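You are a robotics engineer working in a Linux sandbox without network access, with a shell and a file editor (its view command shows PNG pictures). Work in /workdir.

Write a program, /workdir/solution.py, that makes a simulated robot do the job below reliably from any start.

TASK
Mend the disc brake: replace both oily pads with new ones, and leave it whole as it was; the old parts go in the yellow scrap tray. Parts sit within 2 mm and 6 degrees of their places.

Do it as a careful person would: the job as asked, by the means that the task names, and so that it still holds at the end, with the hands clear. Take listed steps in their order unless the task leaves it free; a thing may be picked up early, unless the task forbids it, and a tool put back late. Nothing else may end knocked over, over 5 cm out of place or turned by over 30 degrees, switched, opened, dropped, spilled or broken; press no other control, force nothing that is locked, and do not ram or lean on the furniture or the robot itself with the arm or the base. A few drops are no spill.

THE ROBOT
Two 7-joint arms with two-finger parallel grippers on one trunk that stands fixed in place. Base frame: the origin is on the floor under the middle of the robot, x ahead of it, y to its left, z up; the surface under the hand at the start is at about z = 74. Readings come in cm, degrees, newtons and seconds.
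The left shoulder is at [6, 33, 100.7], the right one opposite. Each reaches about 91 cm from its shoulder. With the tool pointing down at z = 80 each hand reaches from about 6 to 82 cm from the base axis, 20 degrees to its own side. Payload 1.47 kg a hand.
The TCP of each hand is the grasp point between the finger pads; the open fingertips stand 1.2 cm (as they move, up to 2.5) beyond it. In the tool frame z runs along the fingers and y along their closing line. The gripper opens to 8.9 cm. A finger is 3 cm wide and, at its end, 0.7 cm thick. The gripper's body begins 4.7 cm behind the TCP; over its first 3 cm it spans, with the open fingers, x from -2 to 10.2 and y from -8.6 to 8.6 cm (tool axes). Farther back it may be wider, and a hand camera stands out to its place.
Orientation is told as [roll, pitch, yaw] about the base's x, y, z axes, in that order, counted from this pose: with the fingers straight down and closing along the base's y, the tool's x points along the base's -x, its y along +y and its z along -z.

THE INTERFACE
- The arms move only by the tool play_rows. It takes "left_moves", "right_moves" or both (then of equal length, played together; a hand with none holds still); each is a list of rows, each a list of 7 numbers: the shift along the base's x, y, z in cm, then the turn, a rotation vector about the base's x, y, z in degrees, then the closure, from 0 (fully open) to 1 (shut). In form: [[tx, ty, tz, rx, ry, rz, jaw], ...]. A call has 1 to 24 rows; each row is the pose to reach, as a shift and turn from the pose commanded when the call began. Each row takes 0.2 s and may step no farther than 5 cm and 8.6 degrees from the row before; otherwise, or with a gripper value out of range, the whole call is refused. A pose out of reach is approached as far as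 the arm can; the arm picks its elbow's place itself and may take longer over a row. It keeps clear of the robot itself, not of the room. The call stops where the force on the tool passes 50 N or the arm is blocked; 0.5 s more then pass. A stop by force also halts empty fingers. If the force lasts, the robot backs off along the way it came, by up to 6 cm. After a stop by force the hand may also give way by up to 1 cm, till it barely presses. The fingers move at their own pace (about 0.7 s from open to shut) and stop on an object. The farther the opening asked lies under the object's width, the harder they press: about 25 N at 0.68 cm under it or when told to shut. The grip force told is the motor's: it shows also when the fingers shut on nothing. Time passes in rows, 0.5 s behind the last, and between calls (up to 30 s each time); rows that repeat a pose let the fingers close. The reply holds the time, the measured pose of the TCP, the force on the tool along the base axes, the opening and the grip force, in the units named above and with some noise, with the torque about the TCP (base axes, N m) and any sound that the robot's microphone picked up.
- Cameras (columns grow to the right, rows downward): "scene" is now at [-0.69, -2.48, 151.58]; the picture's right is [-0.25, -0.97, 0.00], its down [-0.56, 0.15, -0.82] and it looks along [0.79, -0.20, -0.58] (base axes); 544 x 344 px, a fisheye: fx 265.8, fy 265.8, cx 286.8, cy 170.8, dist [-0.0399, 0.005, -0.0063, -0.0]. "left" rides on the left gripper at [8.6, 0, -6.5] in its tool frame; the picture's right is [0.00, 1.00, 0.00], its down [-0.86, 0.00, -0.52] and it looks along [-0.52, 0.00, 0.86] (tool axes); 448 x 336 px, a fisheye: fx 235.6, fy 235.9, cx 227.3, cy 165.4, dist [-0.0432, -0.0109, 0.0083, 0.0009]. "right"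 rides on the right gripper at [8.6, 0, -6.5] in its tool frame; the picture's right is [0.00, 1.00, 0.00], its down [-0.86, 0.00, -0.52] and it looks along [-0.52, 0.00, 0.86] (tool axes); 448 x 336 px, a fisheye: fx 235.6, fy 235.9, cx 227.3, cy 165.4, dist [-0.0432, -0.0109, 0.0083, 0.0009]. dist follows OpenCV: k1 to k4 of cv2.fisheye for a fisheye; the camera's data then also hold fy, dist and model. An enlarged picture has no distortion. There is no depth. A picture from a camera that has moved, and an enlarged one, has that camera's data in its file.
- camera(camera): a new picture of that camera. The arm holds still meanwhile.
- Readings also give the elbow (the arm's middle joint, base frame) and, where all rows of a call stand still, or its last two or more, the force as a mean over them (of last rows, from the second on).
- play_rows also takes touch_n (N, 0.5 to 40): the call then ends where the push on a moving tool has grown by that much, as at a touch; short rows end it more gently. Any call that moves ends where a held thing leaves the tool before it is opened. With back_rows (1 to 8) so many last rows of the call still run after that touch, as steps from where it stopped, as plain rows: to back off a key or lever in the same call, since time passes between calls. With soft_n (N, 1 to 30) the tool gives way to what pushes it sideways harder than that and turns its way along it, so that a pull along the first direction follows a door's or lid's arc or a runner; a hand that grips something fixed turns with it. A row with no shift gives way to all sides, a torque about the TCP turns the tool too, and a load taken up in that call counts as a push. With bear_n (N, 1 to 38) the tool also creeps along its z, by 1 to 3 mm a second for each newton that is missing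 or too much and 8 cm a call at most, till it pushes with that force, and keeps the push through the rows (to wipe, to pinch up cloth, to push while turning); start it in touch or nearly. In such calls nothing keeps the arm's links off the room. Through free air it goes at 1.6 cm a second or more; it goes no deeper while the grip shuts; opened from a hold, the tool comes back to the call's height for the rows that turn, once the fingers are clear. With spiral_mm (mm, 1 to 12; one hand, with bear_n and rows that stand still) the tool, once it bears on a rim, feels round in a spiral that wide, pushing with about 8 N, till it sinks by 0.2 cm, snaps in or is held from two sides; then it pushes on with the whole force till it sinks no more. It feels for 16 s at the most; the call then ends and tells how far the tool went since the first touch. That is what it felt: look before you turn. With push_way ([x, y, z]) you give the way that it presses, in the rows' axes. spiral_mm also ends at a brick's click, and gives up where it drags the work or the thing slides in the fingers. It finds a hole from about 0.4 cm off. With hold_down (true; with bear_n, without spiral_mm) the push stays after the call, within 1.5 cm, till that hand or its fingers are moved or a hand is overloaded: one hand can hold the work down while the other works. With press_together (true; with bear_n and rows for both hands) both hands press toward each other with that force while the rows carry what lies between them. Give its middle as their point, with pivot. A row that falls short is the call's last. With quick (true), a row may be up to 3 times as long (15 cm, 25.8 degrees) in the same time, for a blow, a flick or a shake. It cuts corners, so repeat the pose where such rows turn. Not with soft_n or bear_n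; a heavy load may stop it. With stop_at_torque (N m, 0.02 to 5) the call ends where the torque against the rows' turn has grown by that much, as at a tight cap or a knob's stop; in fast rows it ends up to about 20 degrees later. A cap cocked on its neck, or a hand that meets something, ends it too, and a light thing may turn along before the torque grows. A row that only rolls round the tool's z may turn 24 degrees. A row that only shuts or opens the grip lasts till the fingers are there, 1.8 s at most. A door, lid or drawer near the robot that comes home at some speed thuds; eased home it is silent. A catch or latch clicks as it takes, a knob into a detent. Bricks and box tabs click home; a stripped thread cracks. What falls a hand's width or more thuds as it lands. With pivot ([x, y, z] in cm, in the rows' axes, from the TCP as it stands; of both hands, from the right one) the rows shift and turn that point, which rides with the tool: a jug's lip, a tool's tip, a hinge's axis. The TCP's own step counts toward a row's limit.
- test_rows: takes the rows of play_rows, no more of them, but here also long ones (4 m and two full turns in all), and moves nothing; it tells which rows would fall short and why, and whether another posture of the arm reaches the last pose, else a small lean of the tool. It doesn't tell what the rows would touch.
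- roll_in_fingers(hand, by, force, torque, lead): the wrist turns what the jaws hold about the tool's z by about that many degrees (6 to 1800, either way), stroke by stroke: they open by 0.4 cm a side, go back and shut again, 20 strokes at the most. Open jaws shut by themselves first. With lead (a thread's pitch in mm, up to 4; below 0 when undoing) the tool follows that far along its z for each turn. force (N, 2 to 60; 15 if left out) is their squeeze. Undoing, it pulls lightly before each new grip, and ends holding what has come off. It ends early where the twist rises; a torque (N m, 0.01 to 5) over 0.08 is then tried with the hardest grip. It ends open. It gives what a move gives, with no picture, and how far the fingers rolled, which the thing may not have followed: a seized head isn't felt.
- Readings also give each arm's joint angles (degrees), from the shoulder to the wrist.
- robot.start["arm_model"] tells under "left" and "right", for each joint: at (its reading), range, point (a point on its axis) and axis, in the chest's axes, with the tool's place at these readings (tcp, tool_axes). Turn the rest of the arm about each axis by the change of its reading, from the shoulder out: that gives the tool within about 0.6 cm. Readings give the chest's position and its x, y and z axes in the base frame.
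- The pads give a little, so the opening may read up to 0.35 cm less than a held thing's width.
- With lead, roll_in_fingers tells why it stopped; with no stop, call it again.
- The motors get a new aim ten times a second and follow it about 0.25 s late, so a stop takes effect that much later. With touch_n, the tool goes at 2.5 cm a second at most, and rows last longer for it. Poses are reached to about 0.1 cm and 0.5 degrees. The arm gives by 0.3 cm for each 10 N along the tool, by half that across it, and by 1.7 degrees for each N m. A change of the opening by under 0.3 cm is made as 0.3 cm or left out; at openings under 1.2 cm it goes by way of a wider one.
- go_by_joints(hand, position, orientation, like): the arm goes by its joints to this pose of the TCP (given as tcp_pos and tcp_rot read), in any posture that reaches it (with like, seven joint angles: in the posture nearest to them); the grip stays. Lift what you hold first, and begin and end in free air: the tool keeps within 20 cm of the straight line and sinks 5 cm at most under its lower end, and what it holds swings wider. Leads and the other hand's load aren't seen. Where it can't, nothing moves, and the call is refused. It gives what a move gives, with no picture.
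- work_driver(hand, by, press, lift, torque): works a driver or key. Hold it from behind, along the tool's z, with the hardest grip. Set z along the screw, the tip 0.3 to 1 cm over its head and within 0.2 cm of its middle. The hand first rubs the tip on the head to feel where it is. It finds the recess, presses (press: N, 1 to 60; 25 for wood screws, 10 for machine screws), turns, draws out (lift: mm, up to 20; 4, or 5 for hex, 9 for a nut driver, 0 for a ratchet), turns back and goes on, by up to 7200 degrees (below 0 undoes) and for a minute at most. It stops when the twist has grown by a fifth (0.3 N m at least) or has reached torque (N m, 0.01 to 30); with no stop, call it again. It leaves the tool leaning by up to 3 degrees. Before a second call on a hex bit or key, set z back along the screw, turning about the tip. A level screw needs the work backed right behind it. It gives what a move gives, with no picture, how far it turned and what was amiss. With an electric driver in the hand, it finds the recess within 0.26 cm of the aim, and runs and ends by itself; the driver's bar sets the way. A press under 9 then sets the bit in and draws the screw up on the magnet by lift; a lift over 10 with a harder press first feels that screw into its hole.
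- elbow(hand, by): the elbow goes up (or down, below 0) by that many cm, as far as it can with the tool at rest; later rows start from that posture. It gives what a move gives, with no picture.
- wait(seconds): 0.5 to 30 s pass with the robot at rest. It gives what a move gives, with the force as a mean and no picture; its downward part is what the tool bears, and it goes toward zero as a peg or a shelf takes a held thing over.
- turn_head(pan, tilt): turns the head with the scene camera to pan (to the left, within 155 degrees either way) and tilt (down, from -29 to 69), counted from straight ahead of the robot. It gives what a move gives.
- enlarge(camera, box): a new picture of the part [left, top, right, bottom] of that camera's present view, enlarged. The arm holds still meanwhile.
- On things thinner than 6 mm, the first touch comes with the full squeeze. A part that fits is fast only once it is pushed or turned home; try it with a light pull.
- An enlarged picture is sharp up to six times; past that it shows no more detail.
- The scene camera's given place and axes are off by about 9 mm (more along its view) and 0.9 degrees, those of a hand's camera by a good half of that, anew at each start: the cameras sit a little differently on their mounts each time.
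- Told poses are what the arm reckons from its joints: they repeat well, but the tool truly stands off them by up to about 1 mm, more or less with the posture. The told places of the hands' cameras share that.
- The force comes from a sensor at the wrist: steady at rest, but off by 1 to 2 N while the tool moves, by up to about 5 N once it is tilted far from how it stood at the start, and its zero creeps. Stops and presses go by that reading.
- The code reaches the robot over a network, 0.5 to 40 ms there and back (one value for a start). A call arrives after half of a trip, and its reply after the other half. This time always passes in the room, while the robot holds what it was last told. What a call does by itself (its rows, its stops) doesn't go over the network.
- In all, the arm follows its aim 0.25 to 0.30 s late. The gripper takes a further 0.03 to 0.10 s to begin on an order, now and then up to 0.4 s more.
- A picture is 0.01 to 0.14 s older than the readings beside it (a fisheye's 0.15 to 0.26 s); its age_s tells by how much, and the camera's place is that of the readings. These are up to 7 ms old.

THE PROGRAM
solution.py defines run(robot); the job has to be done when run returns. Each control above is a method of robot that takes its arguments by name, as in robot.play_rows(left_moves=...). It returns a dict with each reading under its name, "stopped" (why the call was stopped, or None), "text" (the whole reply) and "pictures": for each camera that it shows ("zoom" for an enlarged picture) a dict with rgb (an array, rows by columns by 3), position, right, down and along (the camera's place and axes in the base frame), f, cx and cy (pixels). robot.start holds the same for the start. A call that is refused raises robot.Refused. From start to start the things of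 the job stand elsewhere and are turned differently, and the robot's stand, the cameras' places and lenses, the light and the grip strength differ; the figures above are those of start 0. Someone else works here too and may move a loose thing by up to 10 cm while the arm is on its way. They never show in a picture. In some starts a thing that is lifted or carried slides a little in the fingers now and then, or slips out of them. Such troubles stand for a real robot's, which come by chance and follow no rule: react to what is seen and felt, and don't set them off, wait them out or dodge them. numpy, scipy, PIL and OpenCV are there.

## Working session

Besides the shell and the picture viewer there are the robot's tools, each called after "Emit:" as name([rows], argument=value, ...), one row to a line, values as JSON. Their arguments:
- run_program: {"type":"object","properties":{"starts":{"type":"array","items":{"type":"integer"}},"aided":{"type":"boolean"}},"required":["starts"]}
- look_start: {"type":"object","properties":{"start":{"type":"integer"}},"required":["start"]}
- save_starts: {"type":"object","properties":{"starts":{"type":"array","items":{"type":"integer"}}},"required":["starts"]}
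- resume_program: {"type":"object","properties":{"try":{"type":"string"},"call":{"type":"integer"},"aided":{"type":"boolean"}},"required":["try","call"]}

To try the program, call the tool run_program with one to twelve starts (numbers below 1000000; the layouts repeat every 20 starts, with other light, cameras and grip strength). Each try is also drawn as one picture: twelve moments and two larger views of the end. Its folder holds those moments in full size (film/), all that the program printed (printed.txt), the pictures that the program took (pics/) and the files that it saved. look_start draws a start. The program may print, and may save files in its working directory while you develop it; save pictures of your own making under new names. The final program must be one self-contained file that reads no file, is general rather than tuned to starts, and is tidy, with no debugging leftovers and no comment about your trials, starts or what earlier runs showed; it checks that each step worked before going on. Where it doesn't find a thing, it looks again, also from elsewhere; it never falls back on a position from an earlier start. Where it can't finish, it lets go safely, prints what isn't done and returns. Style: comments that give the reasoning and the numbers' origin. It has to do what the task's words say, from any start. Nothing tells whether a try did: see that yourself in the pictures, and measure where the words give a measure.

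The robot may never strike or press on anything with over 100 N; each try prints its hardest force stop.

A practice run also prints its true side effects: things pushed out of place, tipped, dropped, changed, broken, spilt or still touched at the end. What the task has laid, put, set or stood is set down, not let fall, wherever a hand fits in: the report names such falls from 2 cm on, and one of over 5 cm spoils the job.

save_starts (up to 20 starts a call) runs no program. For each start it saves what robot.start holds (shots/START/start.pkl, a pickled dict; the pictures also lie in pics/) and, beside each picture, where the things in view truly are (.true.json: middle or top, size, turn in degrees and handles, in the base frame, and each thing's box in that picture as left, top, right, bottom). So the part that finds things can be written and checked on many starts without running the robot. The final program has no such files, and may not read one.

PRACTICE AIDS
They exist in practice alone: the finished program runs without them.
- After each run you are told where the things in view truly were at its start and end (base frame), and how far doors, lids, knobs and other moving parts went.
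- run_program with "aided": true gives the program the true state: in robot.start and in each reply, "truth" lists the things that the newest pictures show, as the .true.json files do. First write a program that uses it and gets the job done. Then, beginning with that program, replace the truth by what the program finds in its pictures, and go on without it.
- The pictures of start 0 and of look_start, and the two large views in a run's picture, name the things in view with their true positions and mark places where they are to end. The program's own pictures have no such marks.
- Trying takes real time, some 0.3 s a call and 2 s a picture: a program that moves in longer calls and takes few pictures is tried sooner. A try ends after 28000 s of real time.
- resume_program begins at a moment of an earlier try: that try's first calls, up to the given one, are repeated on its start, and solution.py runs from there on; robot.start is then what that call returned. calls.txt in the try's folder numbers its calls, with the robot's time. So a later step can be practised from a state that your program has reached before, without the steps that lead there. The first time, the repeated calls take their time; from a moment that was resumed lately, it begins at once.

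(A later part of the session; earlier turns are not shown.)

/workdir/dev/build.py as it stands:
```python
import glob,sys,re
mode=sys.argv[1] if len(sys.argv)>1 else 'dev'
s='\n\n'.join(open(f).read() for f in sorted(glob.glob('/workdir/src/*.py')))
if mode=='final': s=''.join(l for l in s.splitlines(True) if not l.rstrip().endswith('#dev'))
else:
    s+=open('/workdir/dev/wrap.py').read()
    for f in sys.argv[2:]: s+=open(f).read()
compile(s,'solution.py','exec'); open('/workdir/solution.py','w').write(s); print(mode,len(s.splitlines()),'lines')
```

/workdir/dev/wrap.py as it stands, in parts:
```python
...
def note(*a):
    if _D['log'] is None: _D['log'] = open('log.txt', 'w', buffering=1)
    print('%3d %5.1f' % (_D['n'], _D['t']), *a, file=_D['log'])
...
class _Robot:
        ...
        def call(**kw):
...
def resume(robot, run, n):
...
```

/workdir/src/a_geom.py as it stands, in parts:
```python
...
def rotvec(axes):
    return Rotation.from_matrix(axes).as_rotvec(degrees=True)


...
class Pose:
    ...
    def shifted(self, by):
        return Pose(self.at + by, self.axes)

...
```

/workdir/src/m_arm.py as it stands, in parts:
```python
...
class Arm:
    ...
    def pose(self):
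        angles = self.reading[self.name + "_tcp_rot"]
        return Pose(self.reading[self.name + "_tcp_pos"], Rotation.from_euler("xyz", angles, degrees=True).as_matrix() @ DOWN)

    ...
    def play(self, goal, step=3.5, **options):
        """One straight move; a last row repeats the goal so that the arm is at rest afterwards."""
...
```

```bash
cd /workdir && cat dev/e8.py | head -150; cat dev/x1.py; tail -120 runs/018_start0/log.txt | cut -c1-170
```

```text
import numpy as np, cv2, pickle
from scipy.spatial.transform import Rotation as Rot
R0=np.diag([-1.,1.,-1.])
def ori(roll=0,pitch=0,yaw=0): return Rot.from_euler('xyz',[roll,pitch,yaw],degrees=True).as_matrix()@R0
def rot(a,d): return Rot.from_euler(a,d,degrees=True).as_matrix()
def lookpose(target,dist,yaw,elev):
    R=ori(0,31.1-elev,yaw); return np.array(target)-dist*(R@[-.517,0,.856])-R@[8.6,0,-6.5],R
from scipy.optimize import least_squares
def fk(m,q):
    R=np.eye(3); t=np.zeros(3)
    for a,p,dq in zip(m['axis'],m['point'],np.array(q)-m['at']):
        Q=Rot.from_rotvec(np.array(a)/np.linalg.norm(a)*dq,degrees=True).as_matrix(); t=R@(p-Q@p)+t; R=R@Q
    return R@m['tcp']+t+[0,0,100.71],R@np.array(m['tool_axes']).T
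def nat(m,p,R):
    lo,hi=np.array(m['range']).T; sy=m['point'][0][1]
    az=np.degrees(np.arctan2(np.sign(sy)*(sy-p[1]),p[0]-6))
    q0=np.array([az+20,20,-25,100,0,70,-60.]); w=np.array([1,0,2,0,1,0,.3])*1e-3
    def res(q):
        a,B=fk(m,q); return np.r_[a-p,Rot.from_matrix(B@R.T).as_rotvec(degrees=True)*.3,(q-q0)*w]
    return least_squares(res,q0,bounds=(lo+12,hi-12),max_nfev=60).x
def run(robot):
    out=open('log.txt','w',buffering=1)
    def log(*a): print(*a,file=out)
    S=dict(last=robot.start,jaw=dict(left=0.,right=0.),held={},prev={},n=0)
    def pose(h): return np.array(S['last'][h+'_tcp_pos']),ori(*S['last'][h+'_tcp_rot'])
    def things(n): return [t for t in S['last']['truth'] if t['name']==n]
    def watch(tag):
        for h,n in S['held'].items():
            p,R=pose(h); c=things(n)
            if not c: continue
            t=min(c,key=lambda t:np.linalg.norm(t['centre']-p-R[:,2]*2.5))
            rel=R.T@(t['centre']-p); old=S['prev'].get(h)
            if old is None or np.abs(rel-old).max()>.2:
                log('  HELD' if old is None else '  SLIP',tag,S['last']['time_s'],h,n,rel.round(2),t['tilt'],'w',S['last'][h+'_width']); S['prev'][h]=rel
        for n in ('brake caliper','yellow scrap tray'):
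            c=things(n)
            if c:
                v=np.r_[c[0]['centre'],c[0]['yaw']/10]
                if n in S['prev'] and np.abs(v-S['prev'][n]).max()>.15: log('  MOVED',tag,n,(v-S['prev'][n]).round(2))
                S['prev'][n]=v
    def shift(h,d=(0,0,0),rv=(0,0,0),w=None,step=3.5,hold=0,tag='',say=False,**kw):
        if w is not None: S['jaw'][h]=float(np.clip(1-w/8.9,0,1))
        d=np.array(d,float); rv=np.array(rv,float)
        n=max(1,int(np.ceil(np.linalg.norm(d)/step)),int(np.ceil(np.linalg.norm(rv)/8)))
        rows=[[*map(float,np.r_[d,rv]*min(1,(i+1)/n)),S['jaw'][h]] for i in range(n+hold)]
        l=S['last']=robot.play_rows(**{h+'_moves':rows},**kw)
        ex=[x for x in l['text'].split('\n') if not x.startswith(('left_','right_','chest','time_s','head pan','truth','left joints','right joints','stopped in'))]
        if say or ex or (l['stopped'] and 'asked' not in l['stopped']): log(tag,h[0],l[h+'_tcp_pos'],'F',l[h+'_force'],'w',l[h+'_width'],'g',l[h+'_grasp_force'],(l['stopped'] or '')[:200 if 'asked' not in (l['stopped'] or '') else 14],ex or '')
        if 'out of reach' in l['text'] or 'blocked' in l['text']: raise RuntimeError('reach '+tag)
        watch(tag)
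        if 'left the tool' in l['text']: print('DROP',tag,l['time_s']); raise SystemExit
    def go(h,p,R=None,**kw):
        q,Q=pose(h); R=Q if R is None else R
        shift(h,p-q,Rot.from_matrix(R@Q.T).as_rotvec(degrees=True),**kw)
    def snap(c,P,rad,name):
        if c=='scene': box=[102,2,442,342]
        else:
            p,R=pose(c); A=R@np.array([[0,1,0],[-.856,0,-.517],[-.517,0,.856]]).T; v=A.T@(P-p-R@[8.6,0,-6.5]); r=np.hypot(*v[:2])
            u=np.array([224,168])+233*v[:2]/r*np.arctan2(r,v[2]); half=min(166,max(38,233*np.arctan(rad/np.linalg.norm(v))))
            u=np.clip(u,half,[448-half,336-half]); box=[int(x) for x in np.r_[u-half,u+half]]
        r=robot.enlarge(camera=c,box=box); S['last']={**S['last'],**r}; watch('look')
        z=dict(r['pictures']['zoom']); z.update(hand=c,truth=r['truth'],state={k:v for k,v in S['last'].items() if k.startswith(('left_','right_'))})
        pickle.dump(z,open(name+'.pkl','wb'))
    def centre(n): return np.array(things(n)[0]['centre'])*[1,1,0]
    RR=ori(0,0,-90); RL=ori(0,0,90)
    def J(h,tag): log(' J',tag,h[0],np.int32(S['last'][h+'_joint angles']))
    def station(h,p,R,tag=''):
        q=nat(robot.start['arm_model'][h],np.array(p,float),R); t0=S['last']['time_s']; q0=np.int32(S['last'][h+'_joint angles'])
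        S['last']=robot.go_by_joints(hand=h,position=[float(x) for x in p],orientation=[float(x) for x in Rot.from_matrix(R@R0).as_euler('xyz',degrees=True)],like=[float(x) for x in q])
        log('station',tag,h[0],q0,'->',np.int32(S['last'][h+'_joint angles']),'dq %.0f'%abs(q-S['last'][h+'_joint angles']).max(),'err',(pose(h)[0]-p).round(2),S['last']['stopped'] or '','%.1fs'%(S['last']['time_s']-t0)); watch(tag)
    station('left',[40,34,104],ori(0,0,45)); station('right',[40,-34,104],ori(0,0,-45))
    robot.turn_head(pan=0,tilt=55); snap('scene',0,0,'scene'); C=centre('brake caliper')
    for h,s in (('right',-1),('left',1)):
        for i,(yaw,pitch,ty) in enumerate([(90,0,0),(20,0,0),(160,0,0),(90,0,-18),(90,22,0)]):
            R=rot('y',ty)@ori(0,pitch,s*yaw); p=C+[0,0,76]-24*(R@[-.45,0,.893])-R@[8.6,0,-6.5]
            if i==0: station(h,p+[0,0,6],R,'cal'); go(h,p,R,hold=1)
            else: station(h,p,R,f'cal{i}'); shift(h)
            snap(h,C+[0,0,76],10.5,f'{h}{i}')
        if h=='right': go(h,C+[-5,-25,98],RR)
    go('left',*lookpose(C+[0,14,77],24,90,9),hold=1); snap('left',C+[0,14,77],14,'stands')
    RH=rot('y',-30)@ori(0,0,45); K=centre('brake caliper'); off=RH@[1.35,0,2.4]
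    shift('left',w=0); station('left',K+[-5,5,90]-off,RH,'prehold'); shift('left'); snap('left',K+[0,0,76],10.5,'prehold'); K=centre('brake caliper')
    go('left',K+[-4.6,3.5,77]-off,RH); go('left',K+[-4.6,3.5,75.5]-off,RH,touch_n=3,tag='touch',say=True)
    shift('left',bear_n=20,hold_down=True,push_way=[0,0,-1],hold=3,tag='hold',say=True); J('left','hold')
    RP=rot('x',25)@RR; RF=rot('y',30)@RP
    go('right',C+[0,-3.5,89]-RP@[.95,0,1.95],RP,w=2.4,hold=1); snap('right',C+[0,0,76],10.5,'prepin'); snap('right',C+[0,-1,82.3],4,'prepin_z'); C=centre('brake caliper')
    H=C+[0,-2.25,82.32]
    go('right',H-RP@[.95,0,1.95+1.5],RP); go('right',H-RP@[.95,0,1.95],RP,touch_n=6)
    shift('right',w=0,tag='grip pin',say=True); J('right','grip')
    shift('right',[0,-1.45,0],step=.4,tag='pull1',say=True,hold=2); shift('right',w=2.2); snap('right',C+[0,-2,82.3],4,'pin_half0'); H=np.array(things('pad pin')[0]['centre'])+[0,-1.8,0]; log('head',H-C,things('pad pin')[0]['tilt'])
    go('right',H-RF@[.7,0,1.65],RF,touch_n=5,tag='roll',say=True); go('right',H-RF@[.7,0,1.65],RF)
    shift('right',w=0,tag='regrip',say=True); S['held']['right']='pad pin'
    shift('right',[0,-3.6,0],step=.6,tag='pull2'); snap('right',C+[0,-4,82.3],3.2,'pin_out'); J('right','out')
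    go('right',pose('right')[0]+[0,-2,3],RF,tag='pin up')
    go('right',C+[-8,-34,86],RP,tag='park'); J('right','park'); shift('left',[0,0,2]); shift('left',[-1,3,13],w=5.2)
    station('left',C+[0,-1,95],RL,'old')
    for side,fy in ((-1,-4.6),(1,0.1)):
        go('left',C+[0,side*.455-1,91],RL,w=5.2,hold=1); snap('left',C+[0,0,76],10.5,f'old{side}'); snap('left',C+[0,0,83],4,f'old{side}_z'); C=centre('brake caliper')
        go('left',C+[0,side*.455-1,84.5],RL,step=2)
        shift('left',w=0,tag='grip old',say=True); S['held']['left']='oily pad'; S['prev'].pop('left',0); J('left','old')
        shift('left',[0,0,6],step=1.5,tag='lift old')
        Rt=ori(0,45,90); off=Rt@[-1,0,5.0]; T=centre('yellow scrap tray')
        go('left',T+[0,fy,83]-off,Rt,tag='carry old',hold=1); snap('left',T+[0,0,76],9,f'tray{side}');snap('left',T+[0,fy+1.5,84.5],3.3,f'oldheld{side}'); T=centre('yellow scrap tray')
        go('left',T+[0,fy,76.5]-off,Rt,tag='lower old')
        go('left',T+[0,fy,75.1]-off,Rt,touch_n=2.5,tag='down'); J('left','tray')
        del S['held']['left']; shift('left',w=4.8)
        shift('left',[0,0,11]); log('  laid',[(t['centre'],t['tilt']) for t in things('oily pad')])
    snap('left',T+[0,0,76],9,'tray_end')
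    for side,sy in ((1,17),(-1,11)):
        station('left',C+[0,sy,93],RL,'new'); go('left',C+[0,sy,87],RL,w=5.2,hold=1); snap('left',C+[0,sy,77.5],4.5,f'new{side}'); C=centre('brake caliper')
        t=min(things('new silver pad'),key=lambda t:np.linalg.norm(t['centre']-C-[0,sy,77]))
        P=np.array(t['centre'])*[1,1,0]+[0,-side*.07,0]; e=0 if side==1 else -1
        go('left',P+[0,e,85],RL); go('left',P+[0,e,79.9],RL,step=2)
        shift('left',w=0,tag='grip new',say=True); S['held']['left']='new silver pad'; S['prev'].pop('left',0); snap('left',P+[0,0,77.7],3.3,f'grip{side}')
        shift('left',[0,0,3],step=1,tag='lift new'); shift('left',[0,0,7.6],tag='lift new',hold=1); snap('left',P+[0,0,88.3],3.3,f'lift{side}')
        go('left',C+[0,side*.25+e,90.5],RL,tag='carry new'); go('left',C+[0,side*.25+e,89.2],RL,tag='carry new',hold=1); snap('left',C+[0,0,76],10.5,f'hover{side}'); snap('left',C+[0,0,86.2],3.6,f'hover{side}_z'); C=centre('brake caliper')
        t=max(things('new silver pad'),key=lambda t:t['centre'][2]); rel=t['centre']-pose('left')[0]+[0,-side*.07,0]
        go('left',C+[0,side*.25,84.3]-rel,RL,touch_n=3,tag='enter')
        go('left',C+[0,side*.5,84.3]-rel,RL,tag='side',hold=1); snap('left',C+[0,0,83.3],3.6,f'enter{side}')
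        go('left',C+[0,side*.5,81.7]-rel,RL,touch_n=5,tag='seat',say=True); log('torque',S['last']['left_ft_torque']); J('left','seat')
        del S['held']['left']; shift('left',w=5.0); shift('left',[0,0,6.5],hold=1); snap('left',C+[0,0,76],10.5,f'seated{side}'); snap('left',C+[0,0,83],4,f'seated{side}_z'); log('  seated',[((t['centre']-C).round(2).tolist(),t['tilt']) for t in things('new silver pad')])
    shift('left',w=0); station('left',C+[-11.5,2.5,94],ori(0,0,40),'sideview'); go('left',C+[-11.5,2.5,87.5],hold=1)
    go('right',C+[0,-12,87],RF,tag='back'); go('right',C+[0,-6.9,82.32]-RF@[.7,0,1.65],RF,hold=1,tag='front'); J('right','front')
    snap('right',C+[0,0,76],10.5,'pinR'); snap('right',C+[0,-4,82.3],3.2,'pinR_z'); snap('left',C+[0,0,77],10,'pinL'); snap('left',C+[0,-4,82.3],4,'pinL_z'); C=centre('brake caliper')
    rel=things('pad pin')[0]['centre']-pose('right')[0]
    go('right',C+[0,-.37-4.0,82.32]-rel,RF,tag='front')
    for k in range(4):
        togo=-1.75-(things('pad pin')[0]['centre']-centre('brake caliper'))[1]
        if togo<.1: break
        shift('right',[0,togo,0],touch_n=5,step=.3,tag='in1',say=True); shift('right',hold=1,tag='rest',say=True)
    log('pin',(things('pad pin')[0]['centre']-centre('brake caliper')).round(2))
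    del S['held']['right']; shift('right',w=2.2); shift('right',RF@[0,0,-3]); snap('left',C+[0,-2,82.3],4,'pin_half'); log('pin',(things('pad pin')[0]['centre']-centre('brake caliper')).round(2))
    go('left',C+[-8,28,98],ori(0,0,60))
    go('right',C+[0,-2,93],RR,w=8.0); RQ=ori(0,0,0); station('right',C+[0,-.9,92],RQ,'pliers'); shift('right'); snap('right',C+[0,0,76],10.5,'pliers'); snap('right',C+[0,-1,82.3],4.5,'pliers_z'); C=centre('brake caliper')
    go('right',C+[0,-.8,86.5],RQ); go('right',C+[0,-.8,82.5],RQ,touch_n=5)
    shift('right',w=6.6,tag='near',say=True); shift('right',[0,.5,0],w=0,step=.25,hold=3,tag='squeeze',say=True); shift('right',hold=2,tag='squeezed',say=True)
    shift('right',w=6.8); shift('right',[0,0,10],hold=1); snap('right',C+[0,0,76],10.5,'end'); snap('right',C+[0,-1,82.3],4,'end_z')
    print('END pin',(things('pad pin')[0]['centre']-centre('brake caliper')).round(2))
def _insert(self, side, held):
    arm = self.pad_arm
    def tool(**place): return arm.stand * seat(side, **place) * held.inverse()
    for x, y in ((0,.455),(0,.40),(0,.35),(0,.51),(0,.56),(.06,.455),(-.06,.455),(.12,.455),(-.12,.455)):
        self.sight_stand(arm, tool().axes); arm.move(tool(y=0.25, lift=5.8)); held = self.sight_held_pad(held)
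        arm.move(tool(y=0.25, lift=3.8), within=0.06); arm.move(tool(x=x,y=0.25, lift=2.5), step=0.7, within=0.1); arm.move(tool(x=x,y=y,lift=2.4),within=.03)
        F,T=arm.force,arm.torque; note('TRY',x,y)
        for lift in np.r_[np.arange(2.2,1.0,-.15),np.arange(.9,-.35,-.2)]:
            arm.play(tool(x=x,y=y,lift=lift)); p=arm.stand.local(arm.pose(held([0,0,PAD_FOOT])))-[0,0,SEAT_Z+PAD_FOOT]
            note('    %.2f'%lift,p,arm.force-F,arm.torque-T)
            if (arm.force-F)[2]>4: break
        arm.move(arm.pose.shifted(3*Z),step=1)
    raise Trouble('test over')
Job.insert_pad=_insert
216 231.8     0.70 [ 0.   -0.43  0.7 ] [-2.6  1.2  1.5] [ 0. 16. -1.]
217 232.7     0.50 [ 0.01 -0.4   0.48] [-2.6 -0.6  0.9] [ 4. 10.  0.]
218 233.7     0.30 [ 0.03 -0.35  0.38] [-3.2 -1.1  1.3] [-4.  4. -1.]
219 234.6     0.10 [ 0.01 -0.36  0.09] [-1.2 -2.5  0.7] [-2.  4. -2.]
220 235.5     -0.10 [ 0.01 -0.33 -0.01] [-1.  -2.6  2.3] [-7. 11. -4.]
221 236.4     -0.30 [ 0.02 -0.35 -0.02] [-4.1  1.1  8.9] [3. 7. 1.]
226 241.2 brake stand score 1.00 [1. 1. 1. 1.]
226 241.2    stand err left [ 0.07  0.17 -0.05] yaw -0.2 (-90) [45.7, 1.8, 78.8]
228 242.4 held [-0.16 -0.1   4.8 ] [ 1.01  0.01 -0.32] 0.86
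228 242.4    pad err [ 0.09 -0.07  0.03] rel [ 0.02 -0.24  0.08] new silver pad 1 89.0
235 249.6 TRY 0 0.51
236 250.6     2.20 [ 0.   -0.46  2.18] [-0.2  0.5 -0.3] [-6. -3.  0.]
237 251.5     2.05 [ 0.   -0.59  2.05] [-0.1  0.   0. ] [ 1. -3.  0.]
238 252.4     1.90 [ 0.02 -0.44  1.93] [ 0.1 -0.1  0. ] [1. 0. 0.]
239 253.4     1.75 [ 0.03 -0.53  1.78] [ 0.2 -0.9  1.5] [-12.  -4.   0.]
240 254.3     1.60 [-0.01 -0.56  1.64] [ 2.2 -0.9  0.7] [-12.  -6.  -2.]
241 255.2     1.45 [-0.02 -0.56  1.45] [ 1.2 -2.   1.2] [-14.  -4.   0.]
242 256.2     1.30 [-0.03 -0.51  1.3 ] [ 1.3 -2.1  1.5] [-13.  -3.   2.]
243 257.1     1.15 [-0.02 -0.51  1.09] [ 1.1 -2.4  1. ] [-13.   0.   1.]
244 258.0     1.00 [-0.03 -0.48  1.  ] [ 0.6 -2.6  0.5] [-14.  -7.  -4.]
245 259.0     0.90 [-0.01 -0.47  0.94] [ 0.9 -2.7  1. ] [-13.   1.  -2.]
246 259.9     0.70 [ 0.02 -0.47  0.66] [-0.7 -1.4  0.5] [-2.  6. -1.]
247 260.8     0.50 [ 0.01 -0.47  0.5 ] [-0.8 -0.4 -0.4] [-10.  -5.  -2.]
248 261.8     0.30 [ 0.04 -0.48  0.27] [ 0.  -0.2  0.1] [-5.  5.  1.]
249 262.7     0.10 [ 0.05 -0.47  0.14] [-0.1  0.   0.1] [-3. -1.  0.]
250 263.6     -0.10 [ 0.04 -0.51  0.1 ] [0.5 1.  2.7] [ 2. -6. -1.]
251 264.6     -0.30 [ 0.04 -0.61  0.08] [-3.   3.7 10.8] [ 3.  3. -3.]
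256 269.3 brake stand score 1.00 [1. 1. 1. 1.]
256 269.3    stand err left [ 0.06 -0.04  0.02] yaw -0.2 (-90) [45.7, 1.9, 78.8]
258 270.5 held [-0.2  -0.1   4.76] [ 0.22  0.14 -0.18] 0.86
258 270.5    pad err [ 0.06 -0.01  0.05] rel [-0.01  0.02  0.02] new silver pad 0 90.0
266 278.6 TRY 0 0.56
267 279.5     2.20 [ 0.   -0.55  2.27] [-0.2  0.5  1.5] [-1.  4.  0.]
268 280.4     2.05 [ 0.05 -0.59  2.09] [-1.2  0.9  2.3] [-2.  6.  1.]
269 281.4     1.90 [-0.06 -0.63  1.82] [ 0.3 -0.9  1.2] [-11.   9.   0.]
270 282.3     1.75 [-0.04 -0.61  1.71] [-0.2 -2.2  0.2] [-8.  7.  1.]
271 283.2     1.60 [ 0.   -0.61  1.71] [-2.3 -2.1  2.2] [-17.   7.  -3.]
272 284.2     1.45 [ 0.03 -0.62  1.69] [-2.4 -2.7  5. ] [-20.  16.   3.]
276 288.0 brake stand score 1.00 [1. 1. 1. 1.]
276 288.0    stand err left [ 0.06 -0.    0.02] yaw -0.2 (-90) [45.7, 1.8, 78.8]
278 289.2 held [-0.36 -0.07  4.79] [-2.67 -0.17  0.05] 0.87
278 289.2    pad err [0.04 0.02 0.04] rel [-0.02  0.02  0.02] new silver pad 3 90.0
283 294.4 TRY 0.06 0.455
284 295.4     2.20 [ 0.1  -0.44  2.2 ] [ 0.  -0.1  0.1] [ 2.  0. -1.]
285 296.3     2.05 [ 0.09 -0.44  2.12] [-0.7  0.4  2.7] [ 5.  0. -1.]
286 297.2     1.90 [-0.05 -0.46  1.78] [-0.3 -0.2  0.3] [ 2. -3.  0.]
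287 298.2     1.75 [ 0.01 -0.45  1.77] [-2.   1.6  0.7] [9. 7. 0.]
288 299.1     1.60 [ 0.   -0.46  1.65] [-3.5  0.9  2. ] [10. 13.  0.]
289 300.0     1.45 [ 0.04 -0.46  1.45] [-4.2  2.1  2.7] [12. 13.  0.]
290 301.0     1.30 [ 0.03 -0.44  1.18] [-4.3  1.5  1.6] [ 3. 19. -1.]
291 301.9     1.15 [ 0.02 -0.46  1.15] [-5.8  1.8  2.6] [ 7. 15.  1.]
292 302.8     1.00 [ 0.13 -0.53  1.02] [-4.5  1.5  2.2] [ 5. 11.  1.]
293 303.8     0.90 [ 0.14 -0.53  0.95] [-3.6  0.1  1.5] [-4. 11.  0.]
294 304.7     0.70 [ 0.14 -0.49  0.72] [-2.7 -0.9  1.2] [-7.  4.  0.]
295 305.6     0.50 [ 0.15 -0.49  0.53] [-0.9 -2.4  1.3] [-14.  -5.   0.]
296 306.6     0.30 [ 0.09 -0.45  0.33] [-0.2 -2.7  1.4] [-10. -11.   0.]
297 307.5     0.10 [ 0.11 -0.43  0.06] [-0.2 -2.9  1.1] [-10.  -6.   0.]
298 308.4     -0.10 [ 0.1  -0.43  0.01] [ 0.3 -1.4  3.3] [-1. -1. -1.]
299 309.4     -0.30 [ 0.11 -0.44  0.01] [-1.3  0.2  7.5] [ 5. -4.  0.]
304 314.1 brake stand score 1.00 [1. 1. 1. 1.]
304 314.1    stand err left [0.17 0.1  0.04] yaw -0.2 (-90) [45.7, 1.8, 78.8]
306 315.3 held [-0.39 -0.07  4.8 ] [-0.12  0.25 -0.08] 0.86
306 315.3    pad err [0.09 0.02 0.08] rel [-0.08 -0.09  0.04] new silver pad 0 89.0
312 321.5 TRY -0.06 0.455
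313 322.4     2.20 [ 0.01 -0.48  2.24] [-0.3  0.1 -0.1] [-3. -4.  1.]
314 323.4     2.05 [-0.03 -0.45  2.03] [0.1 0.1 0.1] [-2.  1.  0.]
315 324.3     1.90 [-0.03 -0.46  1.92] [-0.1  0.1 -0.4] [-2.  1.  1.]
316 325.2     1.75 [-0.1  -0.47  1.74] [0.2 0.2 0.5] [-8. -2.  1.]
317 326.2     1.60 [-0.08 -0.5   1.66] [ 0.4 -1.5  1.5] [-19.   3.  -3.]
318 327.1     1.45 [-0.07 -0.44  1.3 ] [-0.8 -2.1 -0.4] [-17.   0.  -3.]
319 328.1     1.30 [-0.01 -0.41  1.37] [-0.5 -1.1  0.2] [-11.   1.  -1.]
320 329.0     1.15 [-0.07 -0.41  1.17] [ 0.3 -0.7  0.1] [-6.  1.  2.]
321 329.9     1.00 [-0.03 -0.47  0.92] [-0.3  1.3 -1. ] [ 1. -2. -1.]
322 330.9     0.90 [-0.03 -0.46  0.92] [-0.3  1.3 -0.4] [ 1. -3.  3.]
323 331.9     0.70 [-0.09 -0.48  0.74] [ 0.3  0.2 -0.2] [ 3. -6.  0.]
324 332.8     0.50 [-0.1  -0.45  0.45] [ 0.1  0.4 -0.4] [ 4. -3.  1.]
325 333.8     0.30 [-0.12 -0.45  0.37] [ 0.7 -0.1  0. ] [3. 7. 0.]
326 334.7     0.10 [-0.03 -0.45  0.05] [-1.3 -0.4 -0.2] [-4.  6.  0.]
327 335.6     -0.10 [-0.03 -0.43  0.02] [-0.7  0.3  1.8] [-3. 16.  1.]
328 336.6     -0.30 [-0.02 -0.48  0.  ] [-3.3  1.7  7.7] [ 5. 13.  2.]
333 341.3 brake stand score 1.00 [1. 1. 1. 1.]
333 341.3    stand err left [ 0.06 -0.03  0.04] yaw -0.2 (-90) [45.8, 1.8, 78.8]
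335 342.5 held [-0.32 -0.07  4.8 ] [ 0.87 -0.08 -0.11] 0.86
335 342.5    pad err [ 0.09  0.03 -0.01] rel [ 0.03  0.05 -0.05] new silver pad 0 90.0
342 349.7 TRY 0.12 0.455
343 350.6     2.20 [ 0.12 -0.47  2.23] [-0.5  0.6  0.2] [-1.  4.  0.]
344 351.5     2.05 [ 0.1  -0.49  2.14] [-1.4 -0.1  2.3] [-3.  5.  1.]
345 352.5     1.90 [ 0.1  -0.5   2.13] [-2.7  0.4  5.1] [ 3.  3. -1.]
350 357.0 brake stand score 1.00 [1. 1. 1. 1.]
350 357.0    stand err left [0.05 0.01 0.  ] yaw -0.1 (-90) [45.8, 1.8, 78.8]
352 358.3 held [-0.42 -0.08  4.81] [-1.29 -0.11  0.1 ] 0.87
352 358.3    pad err [ 0.11 -0.    0.03] rel [ 0.06 -0.01  0.02] new silver pad 2 90.0
357 363.5 TRY -0.12 0.455
358 364.4     2.20 [-0.12 -0.44  2.22] [0.1 0.3 0.1] [-3.  1.  0.]
359 365.4     2.05 [-0.1  -0.47  2.11] [0.4 0.3 0.2] [-4.  3. -1.]
360 366.3     1.90 [-0.05 -0.43  1.86] [2.4 0.3 0.7] [ -2. -11.   0.]
361 367.3     1.75 [-0.06 -0.49  1.79] [2.8 1.5 0.9] [-4. -9. -2.]
362 368.2     1.60 [-0.06 -0.5   1.72] [3.5 0.8 1.6] [ -8. -17.   0.]
363 369.1     1.45 [-0.06 -0.48  1.49] [4.8 0.4 1.9] [ -5. -21.   0.]
364 370.1     1.30 [-0.06 -0.44  1.36] [ 5.2 -0.4  2.1] [ -7. -21.   0.]
365 371.0     1.15 [-0.08 -0.43  1.15] [5.5 0.1 2.1] [ -1. -19.  -1.]
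366 371.9     1.00 [-0.09 -0.43  0.98] [ 6.9 -0.2  2. ] [ -4. -22.  -1.]
367 372.9     0.90 [-0.11 -0.43  0.92] [ 7.  -0.2  2.7] [ -1. -21.  -1.]
368 373.8     0.70 [-0.15 -0.45  0.66] [6.4 0.4 2.6] [ -9. -26.   0.]
369 374.8     0.50 [-0.13 -0.49  0.44] [6.5 1.2 2.2] [ -5. -23.   0.]
370 375.7     0.30 [-0.14 -0.46  0.32] [5.2 0.3 2. ] [ -5. -18.   1.]
371 376.6     0.10 [-0.14 -0.47  0.11] [5.2 0.2 2.2] [ -5. -17.   0.]
372 377.6     -0.10 [-0.15 -0.48  0.01] [4.3 0.4 4.3] [  3. -13.   0.]
374 380.0 Traceback (most recent call last):
  File "solution.py", line 1034, in run
    steps[0][1]()
    ~~~~~~~~~~~^^
  File "solution.py", line 1009, in fit_new_pad
    if not self.insert_pad(side, held):
           ~~~~~~~~~~~~~~~^^^^^^^^^^^^
  File "solution.py", line 1109, in _insert
    raise Trouble('test over')
<run_path>.Trouble: test over

376 382.9 end; cpu 17
```

View /workdir/start0/pics/000_scene.png

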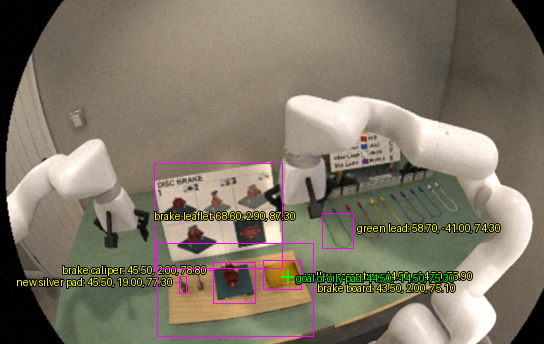

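```bash
cd /workdir && head -90 runs/018_start0/log.txt | cut -c1-150; cat runs/018_start0/calls.txt | sed -n 140,160p | cut -c1-150
```

```text
  0   0.0 == find the brake
 27  33.7 calibrated right [45.4   1.93 76.04] [ 0.31 -0.11  0.73 -0.27 -0.08 -0.46] 0.9125
 27  33.7    stand err right [-0.1  -0.07  0.09] yaw -0.2 (-90) [45.5, 2.0, 78.8]
 48  59.9 calibrated left [45.59  2.02 75.98] [-0.52 -0.49  0.93 -0.56 -0.17  0.01] 0.9285714285714286
 48  59.9    stand err left [0.09 0.02 0.03] yaw 0.1 (-90) [45.5, 2.0, 78.8]
 51  65.7 gold [[-2.14, 1.0], [-5.2, 0.0], [-5.2, 0.0], [-5.2, 0.0]]
 51  65.7 == draw the pin
 52  65.7 brake stand score 1.00 [1. 1. 1. 1.]
 52  65.7    stand err left [0.1  0.01 0.02] yaw 0.1 (-90) [45.5, 2.0, 78.8]
 57  72.9 hold [-3.7  2.8 19.1] [-4.64  3.49  0.31]
 62  78.3 brake stand score 0.93 [1.   0.71 0.83 0.83]
 62  78.3    stand err right [-0.01 -0.12  0.04] yaw -0.2 (-90) [45.5, 2.0, 78.8]
 63  78.3 head out -0.02 1.00
 68  83.7 grip right 1.09 [-0.7 -2.   0.3]
 69  85.3 pulled [2.5 5.9 0.4] 1.12
 73  88.7 brake stand score 0.89 [1.   0.79 0.79 0.79]
 73  88.7    stand err right [-0.05 -0.07  0.09] yaw -0.2 (-90) [45.6, 1.9, 78.8]
 74  88.7 head out 1.00 0.99
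 79  94.7 grip right 0.95 [ 2.1 -0.3  0.7]
 80  96.9    ! play_rows  ['heard: pop']
 80  96.9 drawn [-0.5  0.   0.1] 0.95
 85 103.6 == scrap the first old pad
 89 107.6 brake stand score 1.00 [1. 1. 1. 1.]
 89 107.6    stand err left [0.13 0.04 0.04] yaw -0.2 (-90) [45.6, 1.8, 78.8]
 90 107.6 seat -1 [-0.08 -0.    0.11] [-0.73  2.95 -0.92] 0.69
 94 113.4 grip left 4.17 [-2.3 -1.1  2.5]
 98 117.4 scrap tray score 1.00 [1. 1. 1. 1.]
 99 117.4 tray [ 44.57 -14.62  76.89] [np.float64(3.61), np.float64(1.69)]
102 121.0 held [-1.08 -0.06  4.88] [ 1.2  -0.15  0.33] 0.66
102 121.0    pad err [0.09 0.06 0.04] rel [-0.04  0.02 -0.01] oily pad 47 90.0
113 133.1 scrap tray score 1.00 [1. 1. 1. 0.]
114 133.1 tray [ 44.65 -14.85  76.93] [np.float64(20.14), np.float64(1.1)]
114 133.1 == scrap the second old pad
118 138.0 brake stand score 1.00 [1. 1. 1. 1.]
118 138.0    stand err left [0.03 0.   0.05] yaw -0.2 (-90) [45.7, 1.9, 78.8]
119 138.0 seat 1 [-0.05 -0.08 -0.01] [-2.51  1.27  0.57] 0.87
122 142.0 grip left 4.17 [ 0.3 -0.3  0.2]
126 146.2 scrap tray score 1.00 [1.   1.   0.67 1.  ]
127 146.2 tray [ 44.65 -14.6   76.94] [np.float64(20.26), np.float64(1.24)]
130 149.6 held [ 0.08 -0.08  4.82] [0.85 0.07 0.26] 0.65
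130 149.6    pad err [0.05 0.1  0.06] rel [0.02 0.1  0.02] oily pad 45 -90.0
139 159.5 scrap tray score 1.00 [1. 1. 1. 0.]
140 159.5 tray [ 44.66 -14.8   76.94] [np.float64(14.91), np.float64(14.22)]
140 159.5 == fit the first new pad
143 161.9 spots [[-0.0, 17.2, 0.0], [0.0, 11.2, 0.0]]
145 163.3 standing [0.65, 0.5, 0.5, 0.48, 0.57, 0.5, 0.48, 0.37]
145 163.3 new pad [-0.13 11.01  1.74] 0.91
145 163.3    pad err [ 0.04 -0.15 -0.01] rel [ 0.02 -0.15 -0.05] new silver pad 1 90.0
148 167.7 grip left 4.17 [ 0.3 -0.3 -0.2]
152 171.9 brake stand score 1.00 [1. 1. 1. 1.]
152 171.9    stand err left [ 0.13 -0.1   0.09] yaw -0.3 (-90) [45.7, 1.9, 78.8]
154 173.1 held [-0.18 -0.06  4.83] [-0.07 -0.33  0.11] 0.87
154 173.1    pad err [ 0.09 -0.05  0.04] rel [-0.04  0.05 -0.05] new silver pad 1 90.0
161 180.3 TRY 0 0.455
162 181.2     2.20 [ 0.1  -0.47  2.31] [ 0.5 -0.2  0.7] [ 3.  1. -1.]
163 182.1     2.05 [ 0.06 -0.5   2.09] [ 1.7 -0.1  0.7] [ 3. -6. -1.]
164 183.1     1.90 [ 0.05 -0.5   2.09] [ 1.7 -0.8  3.3] [ -1. -11.  -2.]
165 184.0     1.75 [ 0.06 -0.57  2.04] [ 0.1 -0.6  8. ] [ 1. -8. -3.]
170 188.6 brake stand score 1.00 [1. 1. 1. 1.]
170 188.6    stand err left [ 0.01  0.1  -0.01] yaw -0.1 (-90) [45.7, 1.8, 78.8]
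172 189.8 held [-0.41 -0.05  4.78] [-3.08  0.23  0.24] 0.88
172 189.8    pad err [ 0.09 -0.    0.05] rel [ 0.09 -0.1   0.05] new silver pad 3 90.0
177 195.1 TRY 0 0.4
178 196.1     2.20 [ 0.02 -0.39  2.21] [ 0.  -0.3 -0.1] [ 2.  0. -1.]
179 197.1     2.05 [ 0.   -0.38  2.08] [ 0.  -0.2  0. ] [2. 0. 0.]
180 198.0     1.90 [ 0.03 -0.4   1.85] [-0.1 -0.3  0.1] [ 4. -2.  0.]
181 198.9     1.75 [-0.01 -0.48  1.79] [ 0.2 -0.3 -0.2] [ 5. -3.  0.]
182 199.9     1.60 [-0.02 -0.44  1.71] [-0.1 -2.5  1.7] [-3. -3. -3.]
183 200.8     1.45 [-0.04 -0.37  1.37] [-0.2 -2.3  0.3] [-8. -4. -3.]
184 201.7     1.30 [ 0.03 -0.36  1.23] [-0.7 -0.9  0.3] [-1. -3.  2.]
185 202.7     1.15 [ 0.03 -0.37  1.23] [-0.6 -0.5 -0.1] [ 1. -5.  1.]
186 203.6     1.00 [-0.03 -0.38  1.01] [ 1.4 -0.4  0. ] [-1. -2. -1.]
187 204.5     0.90 [-0.01 -0.37  0.92] [0.1 0.  0. ] [-1. -5.  0.]
188 205.5     0.70 [-0.01 -0.4   0.66] [ 0.1 -0.1 -0.2] [ 3. -4.  0.]
189 206.4     0.50 [-0.04 -0.42  0.55] [-0.6  0.  -0.2] [  1. -10.   1.]
190 207.4     0.30 [ 0.03 -0.41  0.24] [-1.1 -0.3  0.2] [ 9. -2.  1.]
191 208.3     0.10 [ 0.02 -0.44  0.13] [-0.6 -0.2 -0.1] [ 5. -5.  0.]
192 209.2     -0.10 [ 0.05 -0.41  0.05] [-0.9 -1.1  2.3] [1. 0. 1.]
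193 210.2     -0.30 [ 0.05 -0.43  0.05] [-1.7  0.9  8.3] [ 5. 11. -1.]
198 214.9 brake stand score 1.00 [1. 1. 1. 1.]
198 214.9    stand err left [0.08 0.06 0.06] yaw -0.1 (-90) [45.7, 1.8, 78.8]
200 216.1 held [-0.31 -0.09  4.79] [ 1.52  0.07 -0.01] 0.85
200 216.1    pad err [0.08 0.04 0.05] rel [-0.   -0.02 -0.02] new silver pad 1 90.0
205 221.3 TRY 0 0.35
206 222.3     2.20 [-0.1  -0.34  2.14] [ 0.   0.1 -0.1] [-1.  1.  1.]
207 223.2     2.05 [ 0.04 -0.36  2.06] [-0.1  0.5  0.1] [-3.  4.  1.]
208 224.2     1.90 [ 0.03 -0.41  2.05] [-0.9  0.3  2.1] [-1.  1.  1.]
209 225.2     1.75 [-0.02 -0.28  1.59] [ 0.1 -1.3 -0.4] [-1.  0.  2.]
210 226.2     1.60 [-0.   -0.29  1.66] [-1.1 -0.1  0.1] [ 2. -1.  0.]
211 227.1     1.45 [-0.02 -0.35  1.46] [ 0.3  0.9 -0.2] [-1.  2.  1.]
140 159.6 s enlarge
141 161.0 s go_by_joints
142 161.9 s play_rows
143 161.9 s enlarge
144 163.3 s play_rows
145 163.3 s enlarge
146 165.3 s play_rows
147 166.6 s play_rows
148 167.7 s play_rows
149 169.3 s play_rows
150 170.8 s play_rows
151 171.9 s play_rows
152 171.9 s enlarge
153 173.1 s play_rows
154 173.1 s enlarge
155 174.5 s play_rows
156 175.4 s play_rows
157 176.3 s play_rows
158 177.5 s play_rows
159 178.4 s play_rows
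160 179.3 s play_rows
```

```bash
cd /workdir && cat > dev/x2.py <<'EOF'
def run(robot):
    job=resume(robot,'018_start0',155); arm=job.pad_arm
    def raw(rows,**kw): arm.call('play_rows',left_moves=[[*map(float,r),arm.closure] for r in rows],**kw)
    tip=np.array([0,0,4.8])
    def show(tag,p0): note(tag,(arm.pose(tip)-p0(tip)),'tcp',arm.pose.at-p0.at,rotvec(arm.pose.axes@p0.axes.T),arm.force)
    raw([[0,0,4,0,0,0]]*2); home=arm.pose
    for rep in range(2):
        p0=arm.pose
        for k in range(10): raw([[0,0,-.2,0,0,0]]*2); show('open',p0)
        raw([[0,0,2,0,0,0]]*2); show('back',p0)
    p0=arm.pose
    for k in range(10): arm.play(p0.shifted(-.2*(k+1)*Z)); show('closed',p0)
    arm.play(p0); show('back',p0)
    for n in (3,6,10,14,18,22):
        p0=arm.pose
        raw([[0,0,-.14*min(k+1,n),0,0,0] for k in range(n+1)]); show('cont%d'%n,p0)
        raw([[0,0,.14*n,0,0,0]]*2); show('back',p0)
    p0=arm.pose
    for k in range(6): raw([[0,0,0,0,0,0]]*2); show('still',p0)
    for k in range(8): raw([[.03,0,0,0,0,0]]*2); show('x+.03',p0)
    for k in range(8): raw([[-.03,0,0,0,0,0]]*2); show('x-.03',p0)
EOF
python3 dev/build.py dev dev/x2.py
```

```text
dev 1117 lines
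```

Emit:
resume_program(try="018_start0", call=155, aided=true)

```text
start 0: the program ran to its end; ended at 252 s after 68 calls; force stops 0; side effects: new pad right is still touched; brake pin is still touched; picture: runs/019_start0/film.png
truly, at the start (base frame, cm): new silver pad middle [45.5, 19.0, 77.3], turned -90.0 degrees; new silver pad middle [45.5, 13.0, 77.3], turned 90.0 degrees; pad pin middle [45.5, 1.7, 82.3], turned 0.0 degrees; oily pad middle [45.5, 2.5, 81.9], turned -90.0 degrees; oily pad middle [45.5, 1.5, 81.9], turned 90.0 degrees; scrap tray top [44.5, -14.5, 75.3], turned -90.0 degrees; yellow scrap tray middle [44.5, -14.5, 75.9], turned -90.0 degrees; brake caliper middle [45.5, 2.0, 78.8], turned -90.0 degrees; brake board middle [43.5, 2.0, 75.1], turned -90.0 degrees; brake leaflet middle [68.6, 2.9, 87.3], turned -89.0 degrees; green lead middle [58.7, -41.0, 74.3]
truly, at the end (base frame, cm): new silver pad middle [45.6, 19.0, 77.3], turned -90.0 degrees; new silver pad middle [45.8, 1.6, 89.8], turned 89.0 degrees; pad pin middle [37.5, -28.2, 83.0], turned 0.0 degrees; oily pad middle [44.6, -12.2, 75.6], turned -91.0 degrees; oily pad middle [44.5, -17.3, 75.6], turned -90.0 degrees; scrap tray top [44.6, -14.5, 75.3], turned -90.0 degrees; brake caliper middle [45.7, 1.9, 78.8], turned -90.0 degrees; brake board middle [43.6, 2.0, 75.1], turned -90.0 degrees; yellow scrap tray middle [44.6, -14.5, 75.9], turned -90.0 degrees; brake leaflet middle [68.6, 2.9, 87.3], turned -89.0 degrees; green lead middle [58.7, -41.0, 74.3]; red lead middle [58.7, -53.4, 74.3]; green plug middle [70.2, -38.0, 74.6], turned -90.0 degrees; green plug middle [70.2, -44.0, 74.6], turned -90.0 degrees; red plug middle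 [70.2, -50.4, 74.6], turned -90.0 degrees; yellow lead middle [58.7, -65.8, 74.3]
```

```bash
cd /workdir && cat runs/019_start0/log.txt | cut -c1-150
```

```text
157 176.4 open [-0.03  0.02 -0.28] tcp [-0.02  0.02 -0.28] [0.  0.1 0. ] [-0.1 -0.4 -0.4]
158 177.3 open [-0.04 -0.01 -0.46] tcp [-0.03 -0.01 -0.46] [0.  0.1 0. ] [ 0.2 -0.1 -0.5]
159 178.2 open [-0.03  0.03 -0.68] tcp [-0.02  0.03 -0.68] [0.  0.1 0. ] [ 0.1 -0.3 -0.6]
160 179.2 open [-0.02  0.01 -0.89] tcp [-0.01  0.01 -0.89] [0.  0.1 0. ] [-0.3 -0.5 -0.3]
161 180.1 open [-0.04  0.01 -1.02] tcp [-0.03  0.01 -1.02] [0.  0.1 0. ] [ 0.2 -0.3 -0.4]
162 181.0 open [-0.01  0.02 -1.24] tcp [-0.01  0.02 -1.24] [0. 0. 0.] [ 0.2 -0.4  0. ]
163 182.0 open [-0.05  0.04 -1.49] tcp [-0.04  0.04 -1.49] [0.  0.1 0. ] [ 0.  -0.4 -0.6]
164 182.9 open [-0.02  0.04 -1.67] tcp [-0.01  0.04 -1.67] [0.  0.1 0. ] [ 0.5 -0.3 -0.1]
165 183.8 open [-0.05  0.02 -1.85] tcp [-0.04  0.02 -1.85] [ 0.   0.1 -0.1] [ 0.3 -0.5 -0.1]
166 184.8 open [-0.04  0.05 -2.06] tcp [-0.03  0.05 -2.06] [0.  0.1 0. ] [-0.1 -0.3 -0.3]
167 185.7 back [-0.11  0.02 -0.09] tcp [-0.11  0.02 -0.09] [0. 0. 0.] [ 0.2 -0.4 -0.2]
168 186.7 open [ 0.02 -0.02 -0.1 ] tcp [ 0.03 -0.02 -0.1 ] [0.  0.1 0. ] [ 0.1 -0.3  0.1]
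169 187.6 open [ 0.04 -0.02 -0.34] tcp [ 0.05 -0.02 -0.34] [0.  0.1 0. ] [ 0.3 -0.6 -0.4]
170 188.5 open [ 0.03 -0.01 -0.58] tcp [ 0.04 -0.01 -0.58] [0.  0.1 0. ] [ 0.1  0.  -0.6]
171 189.5 open [ 0.04  0.01 -0.8 ] tcp [ 0.05  0.01 -0.8 ] [0.  0.1 0. ] [-0.2 -0.1 -0.1]
172 190.4 open [ 0.05  0.01 -0.99] tcp [ 0.06  0.01 -0.99] [0.  0.1 0. ] [ 0.  -0.6 -0.5]
173 191.3 open [ 0.03  0.   -1.2 ] tcp [ 0.04  0.   -1.2 ] [0.  0.1 0. ] [ 0.2 -0.6 -0.3]
174 192.3 open [ 0.08 -0.01 -1.4 ] tcp [ 0.09 -0.01 -1.4 ] [0.  0.1 0. ] [-0.2 -0.7 -0.5]
175 193.2 open [ 0.07 -0.02 -1.51] tcp [ 0.08 -0.02 -1.51] [0.  0.1 0. ] [ 0.  -0.6 -0.6]
176 194.1 open [ 0.04  0.02 -1.75] tcp [ 0.05  0.02 -1.75] [0.  0.1 0. ] [ 0.3 -0.3 -0.3]
177 195.1 open [ 0.05  0.01 -1.95] tcp [ 0.06  0.01 -1.95] [0.  0.1 0. ] [ 0.2 -0.4 -0.1]
178 196.0 back [0.05 0.03 0.08] tcp [0.05 0.03 0.08] [0. 0. 0.] [ 0.7 -0.5 -0.3]
179 196.9 closed [-0.05  0.02 -0.28] tcp [-0.04  0.02 -0.28] [0.  0.1 0. ] [ 0.3 -0.3 -0.2]
180 197.9 closed [ 0.07 -0.07 -0.38] tcp [ 0.08 -0.07 -0.38] [0.  0.1 0. ] [ 0.3 -0.5 -0.2]
181 198.8 closed [-0.02 -0.01 -0.54] tcp [-0.02 -0.01 -0.54] [0. 0. 0.] [ 0.4 -0.7 -0.2]
182 199.8 closed [ 0.   -0.01 -0.8 ] tcp [ 0.   -0.01 -0.8 ] [0. 0. 0.] [ 0.5 -0.5 -0.2]
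183 200.7 closed [-0.01  0.01 -1.02] tcp [ 0.    0.01 -1.02] [0.  0.1 0. ] [ 0.6 -0.3 -0.4]
184 201.6 closed [ 0.   -0.01 -1.19] tcp [-0.04  0.   -1.19] [-0.11 -0.5  -0.  ] [-0.1 -0.4 -0.3]
185 202.6 closed [ 0.09  0.   -1.39] tcp [ 0.09  0.01 -1.39] [-0.1  0.   0. ] [ 0.2 -0.5 -0.5]
186 203.5 closed [-0.06  0.02 -1.61] tcp [-0.06  0.02 -1.61] [0. 0. 0.] [ 0.6 -0.6 -0.5]
187 204.4 closed [-0.09  0.04 -1.86] tcp [-0.09  0.04 -1.86] [0. 0. 0.] [ 0.2 -0.4 -0.5]
188 205.4 closed [ 0.06 -0.08 -1.96] tcp [ 0.06 -0.07 -1.96] [-0.1  0.   0. ] [ 0.3 -0.2 -0.6]
189 206.3 back [0.06 0.03 0.03] tcp [0.06 0.04 0.03] [-0.1  0.   0. ] [ 0.2  0.  -0.5]
190 207.7 cont3 [-0.03  0.02 -0.42] tcp [-0.03  0.02 -0.42] [0. 0. 0.] [ 0.1 -0.4 -0.4]
191 208.6 back [-0.03 -0.06 -0.08] tcp [-0.03 -0.06 -0.08] [0. 0. 0.] [ 0.   0.  -0.3]
192 210.5 cont6 [ 0.02  0.04 -0.74] tcp [ 0.02  0.04 -0.74] [0. 0. 0.] [ 0.3 -0.5 -0.1]
193 211.5 back [-0.03  0.09  0.1 ] tcp [-0.03  0.09  0.1 ] [0. 0. 0.] [ 0.  -0.4 -0.2]
194 214.2 cont10 [ 0.06 -0.03 -1.48] tcp [ 0.06 -0.04 -1.48] [ 0.1 -0.  -0. ] [ 0.3 -0.3 -0.5]
195 215.1 back [ 0.05 -0.04  0.01] tcp [ 0.05 -0.04  0.01] [0. 0. 0.] [ 0.6 -0.2 -0.3]
196 218.7 cont14 [-0.04 -0.   -2.03] tcp [-0.04 -0.01 -2.03] [ 0.1 -0.  -0. ] [ 0.3 -0.3 -0.4]
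197 219.6 back [-0.01  0.06 -0.08] tcp [-0.01  0.06 -0.08] [0. 0. 0.] [ 0.3 -0.4 -0.7]
198 223.9 cont18 [ 0.02 -0.06 -2.53] tcp [ 0.02 -0.07 -2.53] [ 0.1 -0.  -0. ] [ 0.  -0.3 -0.4]
199 224.9 back [-0.03 -0.02  0.01] tcp [-0.03 -0.03  0.01] [ 0.1 -0.  -0. ] [ 0.5 -0.2 -0.8]
200 230.0 cont22 [ 0.01 -0.02 -3.11] tcp [ 0.01 -0.01 -3.11] [-0.1  0.   0. ] [ 0.1 -0.4 -0.3]
201 230.9 back [ 0.   -0.    0.07] tcp [ 0.02 -0.01  0.07] [0.1 0.2 0. ] [ 0.1 -0.3 -0.9]
202 231.9 still [-0.01  0.   -0.03] tcp [-0.01  0.   -0.03] [0. 0. 0.] [ 0.2 -0.2 -0.9]
203 232.8 still [ 0.01 -0.   -0.03] tcp [ 0.    0.   -0.03] [-0.  -0.1 -0. ] [ 0.3 -0.2 -0.8]
204 233.8 still [ 0.01 -0.   -0.03] tcp [ 0.    0.   -0.03] [-0.  -0.1 -0. ] [ 0.3 -0.3 -0.7]
205 234.7 still [ 0.01 -0.   -0.03] tcp [ 0.    0.   -0.03] [-0.  -0.1 -0. ] [ 0.3 -0.4 -0.8]
206 235.6 still [ 0.01 -0.   -0.03] tcp [ 0.    0.   -0.03] [-0.  -0.1 -0. ] [ 0.3 -0.4 -0.7]
207 236.6 still [ 0.01 -0.   -0.03] tcp [ 0.    0.   -0.03] [-0.  -0.1 -0. ] [ 0.2 -0.3 -0.6]
208 237.5 x+.03 [ 0.01 -0.   -0.03] tcp [ 0.    0.   -0.03] [-0.  -0.1 -0. ] [ 0.2 -0.4 -0.8]
209 238.4 x+.03 [ 0.01 -0.   -0.03] tcp [ 0.    0.   -0.03] [-0.  -0.1 -0. ] [ 0.2 -0.4 -0.7]
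210 239.4 x+.03 [ 0.12 -0.01 -0.05] tcp [ 0.11 -0.01 -0.05] [-0.  -0.1 -0. ] [ 0.3 -0.5 -0.8]
211 240.3 x+.03 [ 0.11 -0.01 -0.05] tcp [ 0.1  -0.01 -0.05] [-0.  -0.1 -0. ] [ 0.3 -0.5 -0.8]
212 241.2 x+.03 [ 0.11 -0.01 -0.05] tcp [ 0.1  -0.01 -0.05] [-0.  -0.1 -0. ] [ 0.4 -0.6 -0.8]
213 242.2 x+.03 [ 0.25 -0.02 -0.03] tcp [ 0.24 -0.02 -0.03] [-0.  -0.1 -0. ] [ 0.6 -0.3 -0.7]
214 243.1 x+.03 [ 0.23 -0.02 -0.04] tcp [ 0.23 -0.02 -0.04] [0. 0. 0.] [ 0.5 -0.4 -0.6]
215 244.0 x+.03 [ 0.24 -0.02 -0.04] tcp [ 0.23 -0.02 -0.04] [-0.  -0.1 -0. ] [ 0.6 -0.3 -0.8]
216 245.0 x-.03 [ 0.24 -0.02 -0.04] tcp [ 0.23 -0.02 -0.04] [-0.  -0.1 -0. ] [ 0.6 -0.3 -0.8]
217 245.9 x-.03 [ 0.24 -0.02 -0.04] tcp [ 0.23 -0.02 -0.04] [-0.  -0.1 -0. ] [ 0.6 -0.3 -0.8]
218 246.8 x-.03 [ 0.08 -0.01 -0.07] tcp [ 0.08 -0.01 -0.07] [0. 0. 0.] [ 0.4 -0.5 -0.4]
219 247.8 x-.03 [ 0.11 -0.01 -0.06] tcp [ 0.1  -0.01 -0.06] [-0.  -0.1 -0. ] [ 0.5 -0.4 -0.5]
220 248.7 x-.03 [ 0.11 -0.01 -0.06] tcp [ 0.1  -0.01 -0.06] [-0.  -0.1 -0. ] [ 0.4 -0.4 -0.5]
221 249.7 x-.03 [ 0.11 -0.01 -0.06] tcp [ 0.1  -0.01 -0.06] [-0.  -0.1 -0. ] [ 0.4 -0.5 -0.4]
222 250.6 x-.03 [ 0.   -0.02 -0.05] tcp [ 0.   -0.02 -0.05] [0. 0. 0.] [ 0.3 -0.3 -0.7]
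223 251.5 x-.03 [ 0.02 -0.02 -0.05] tcp [ 0.01 -0.02 -0.05] [-0.  -0.1 -0. ] [ 0.2 -0.2 -0.6]
```

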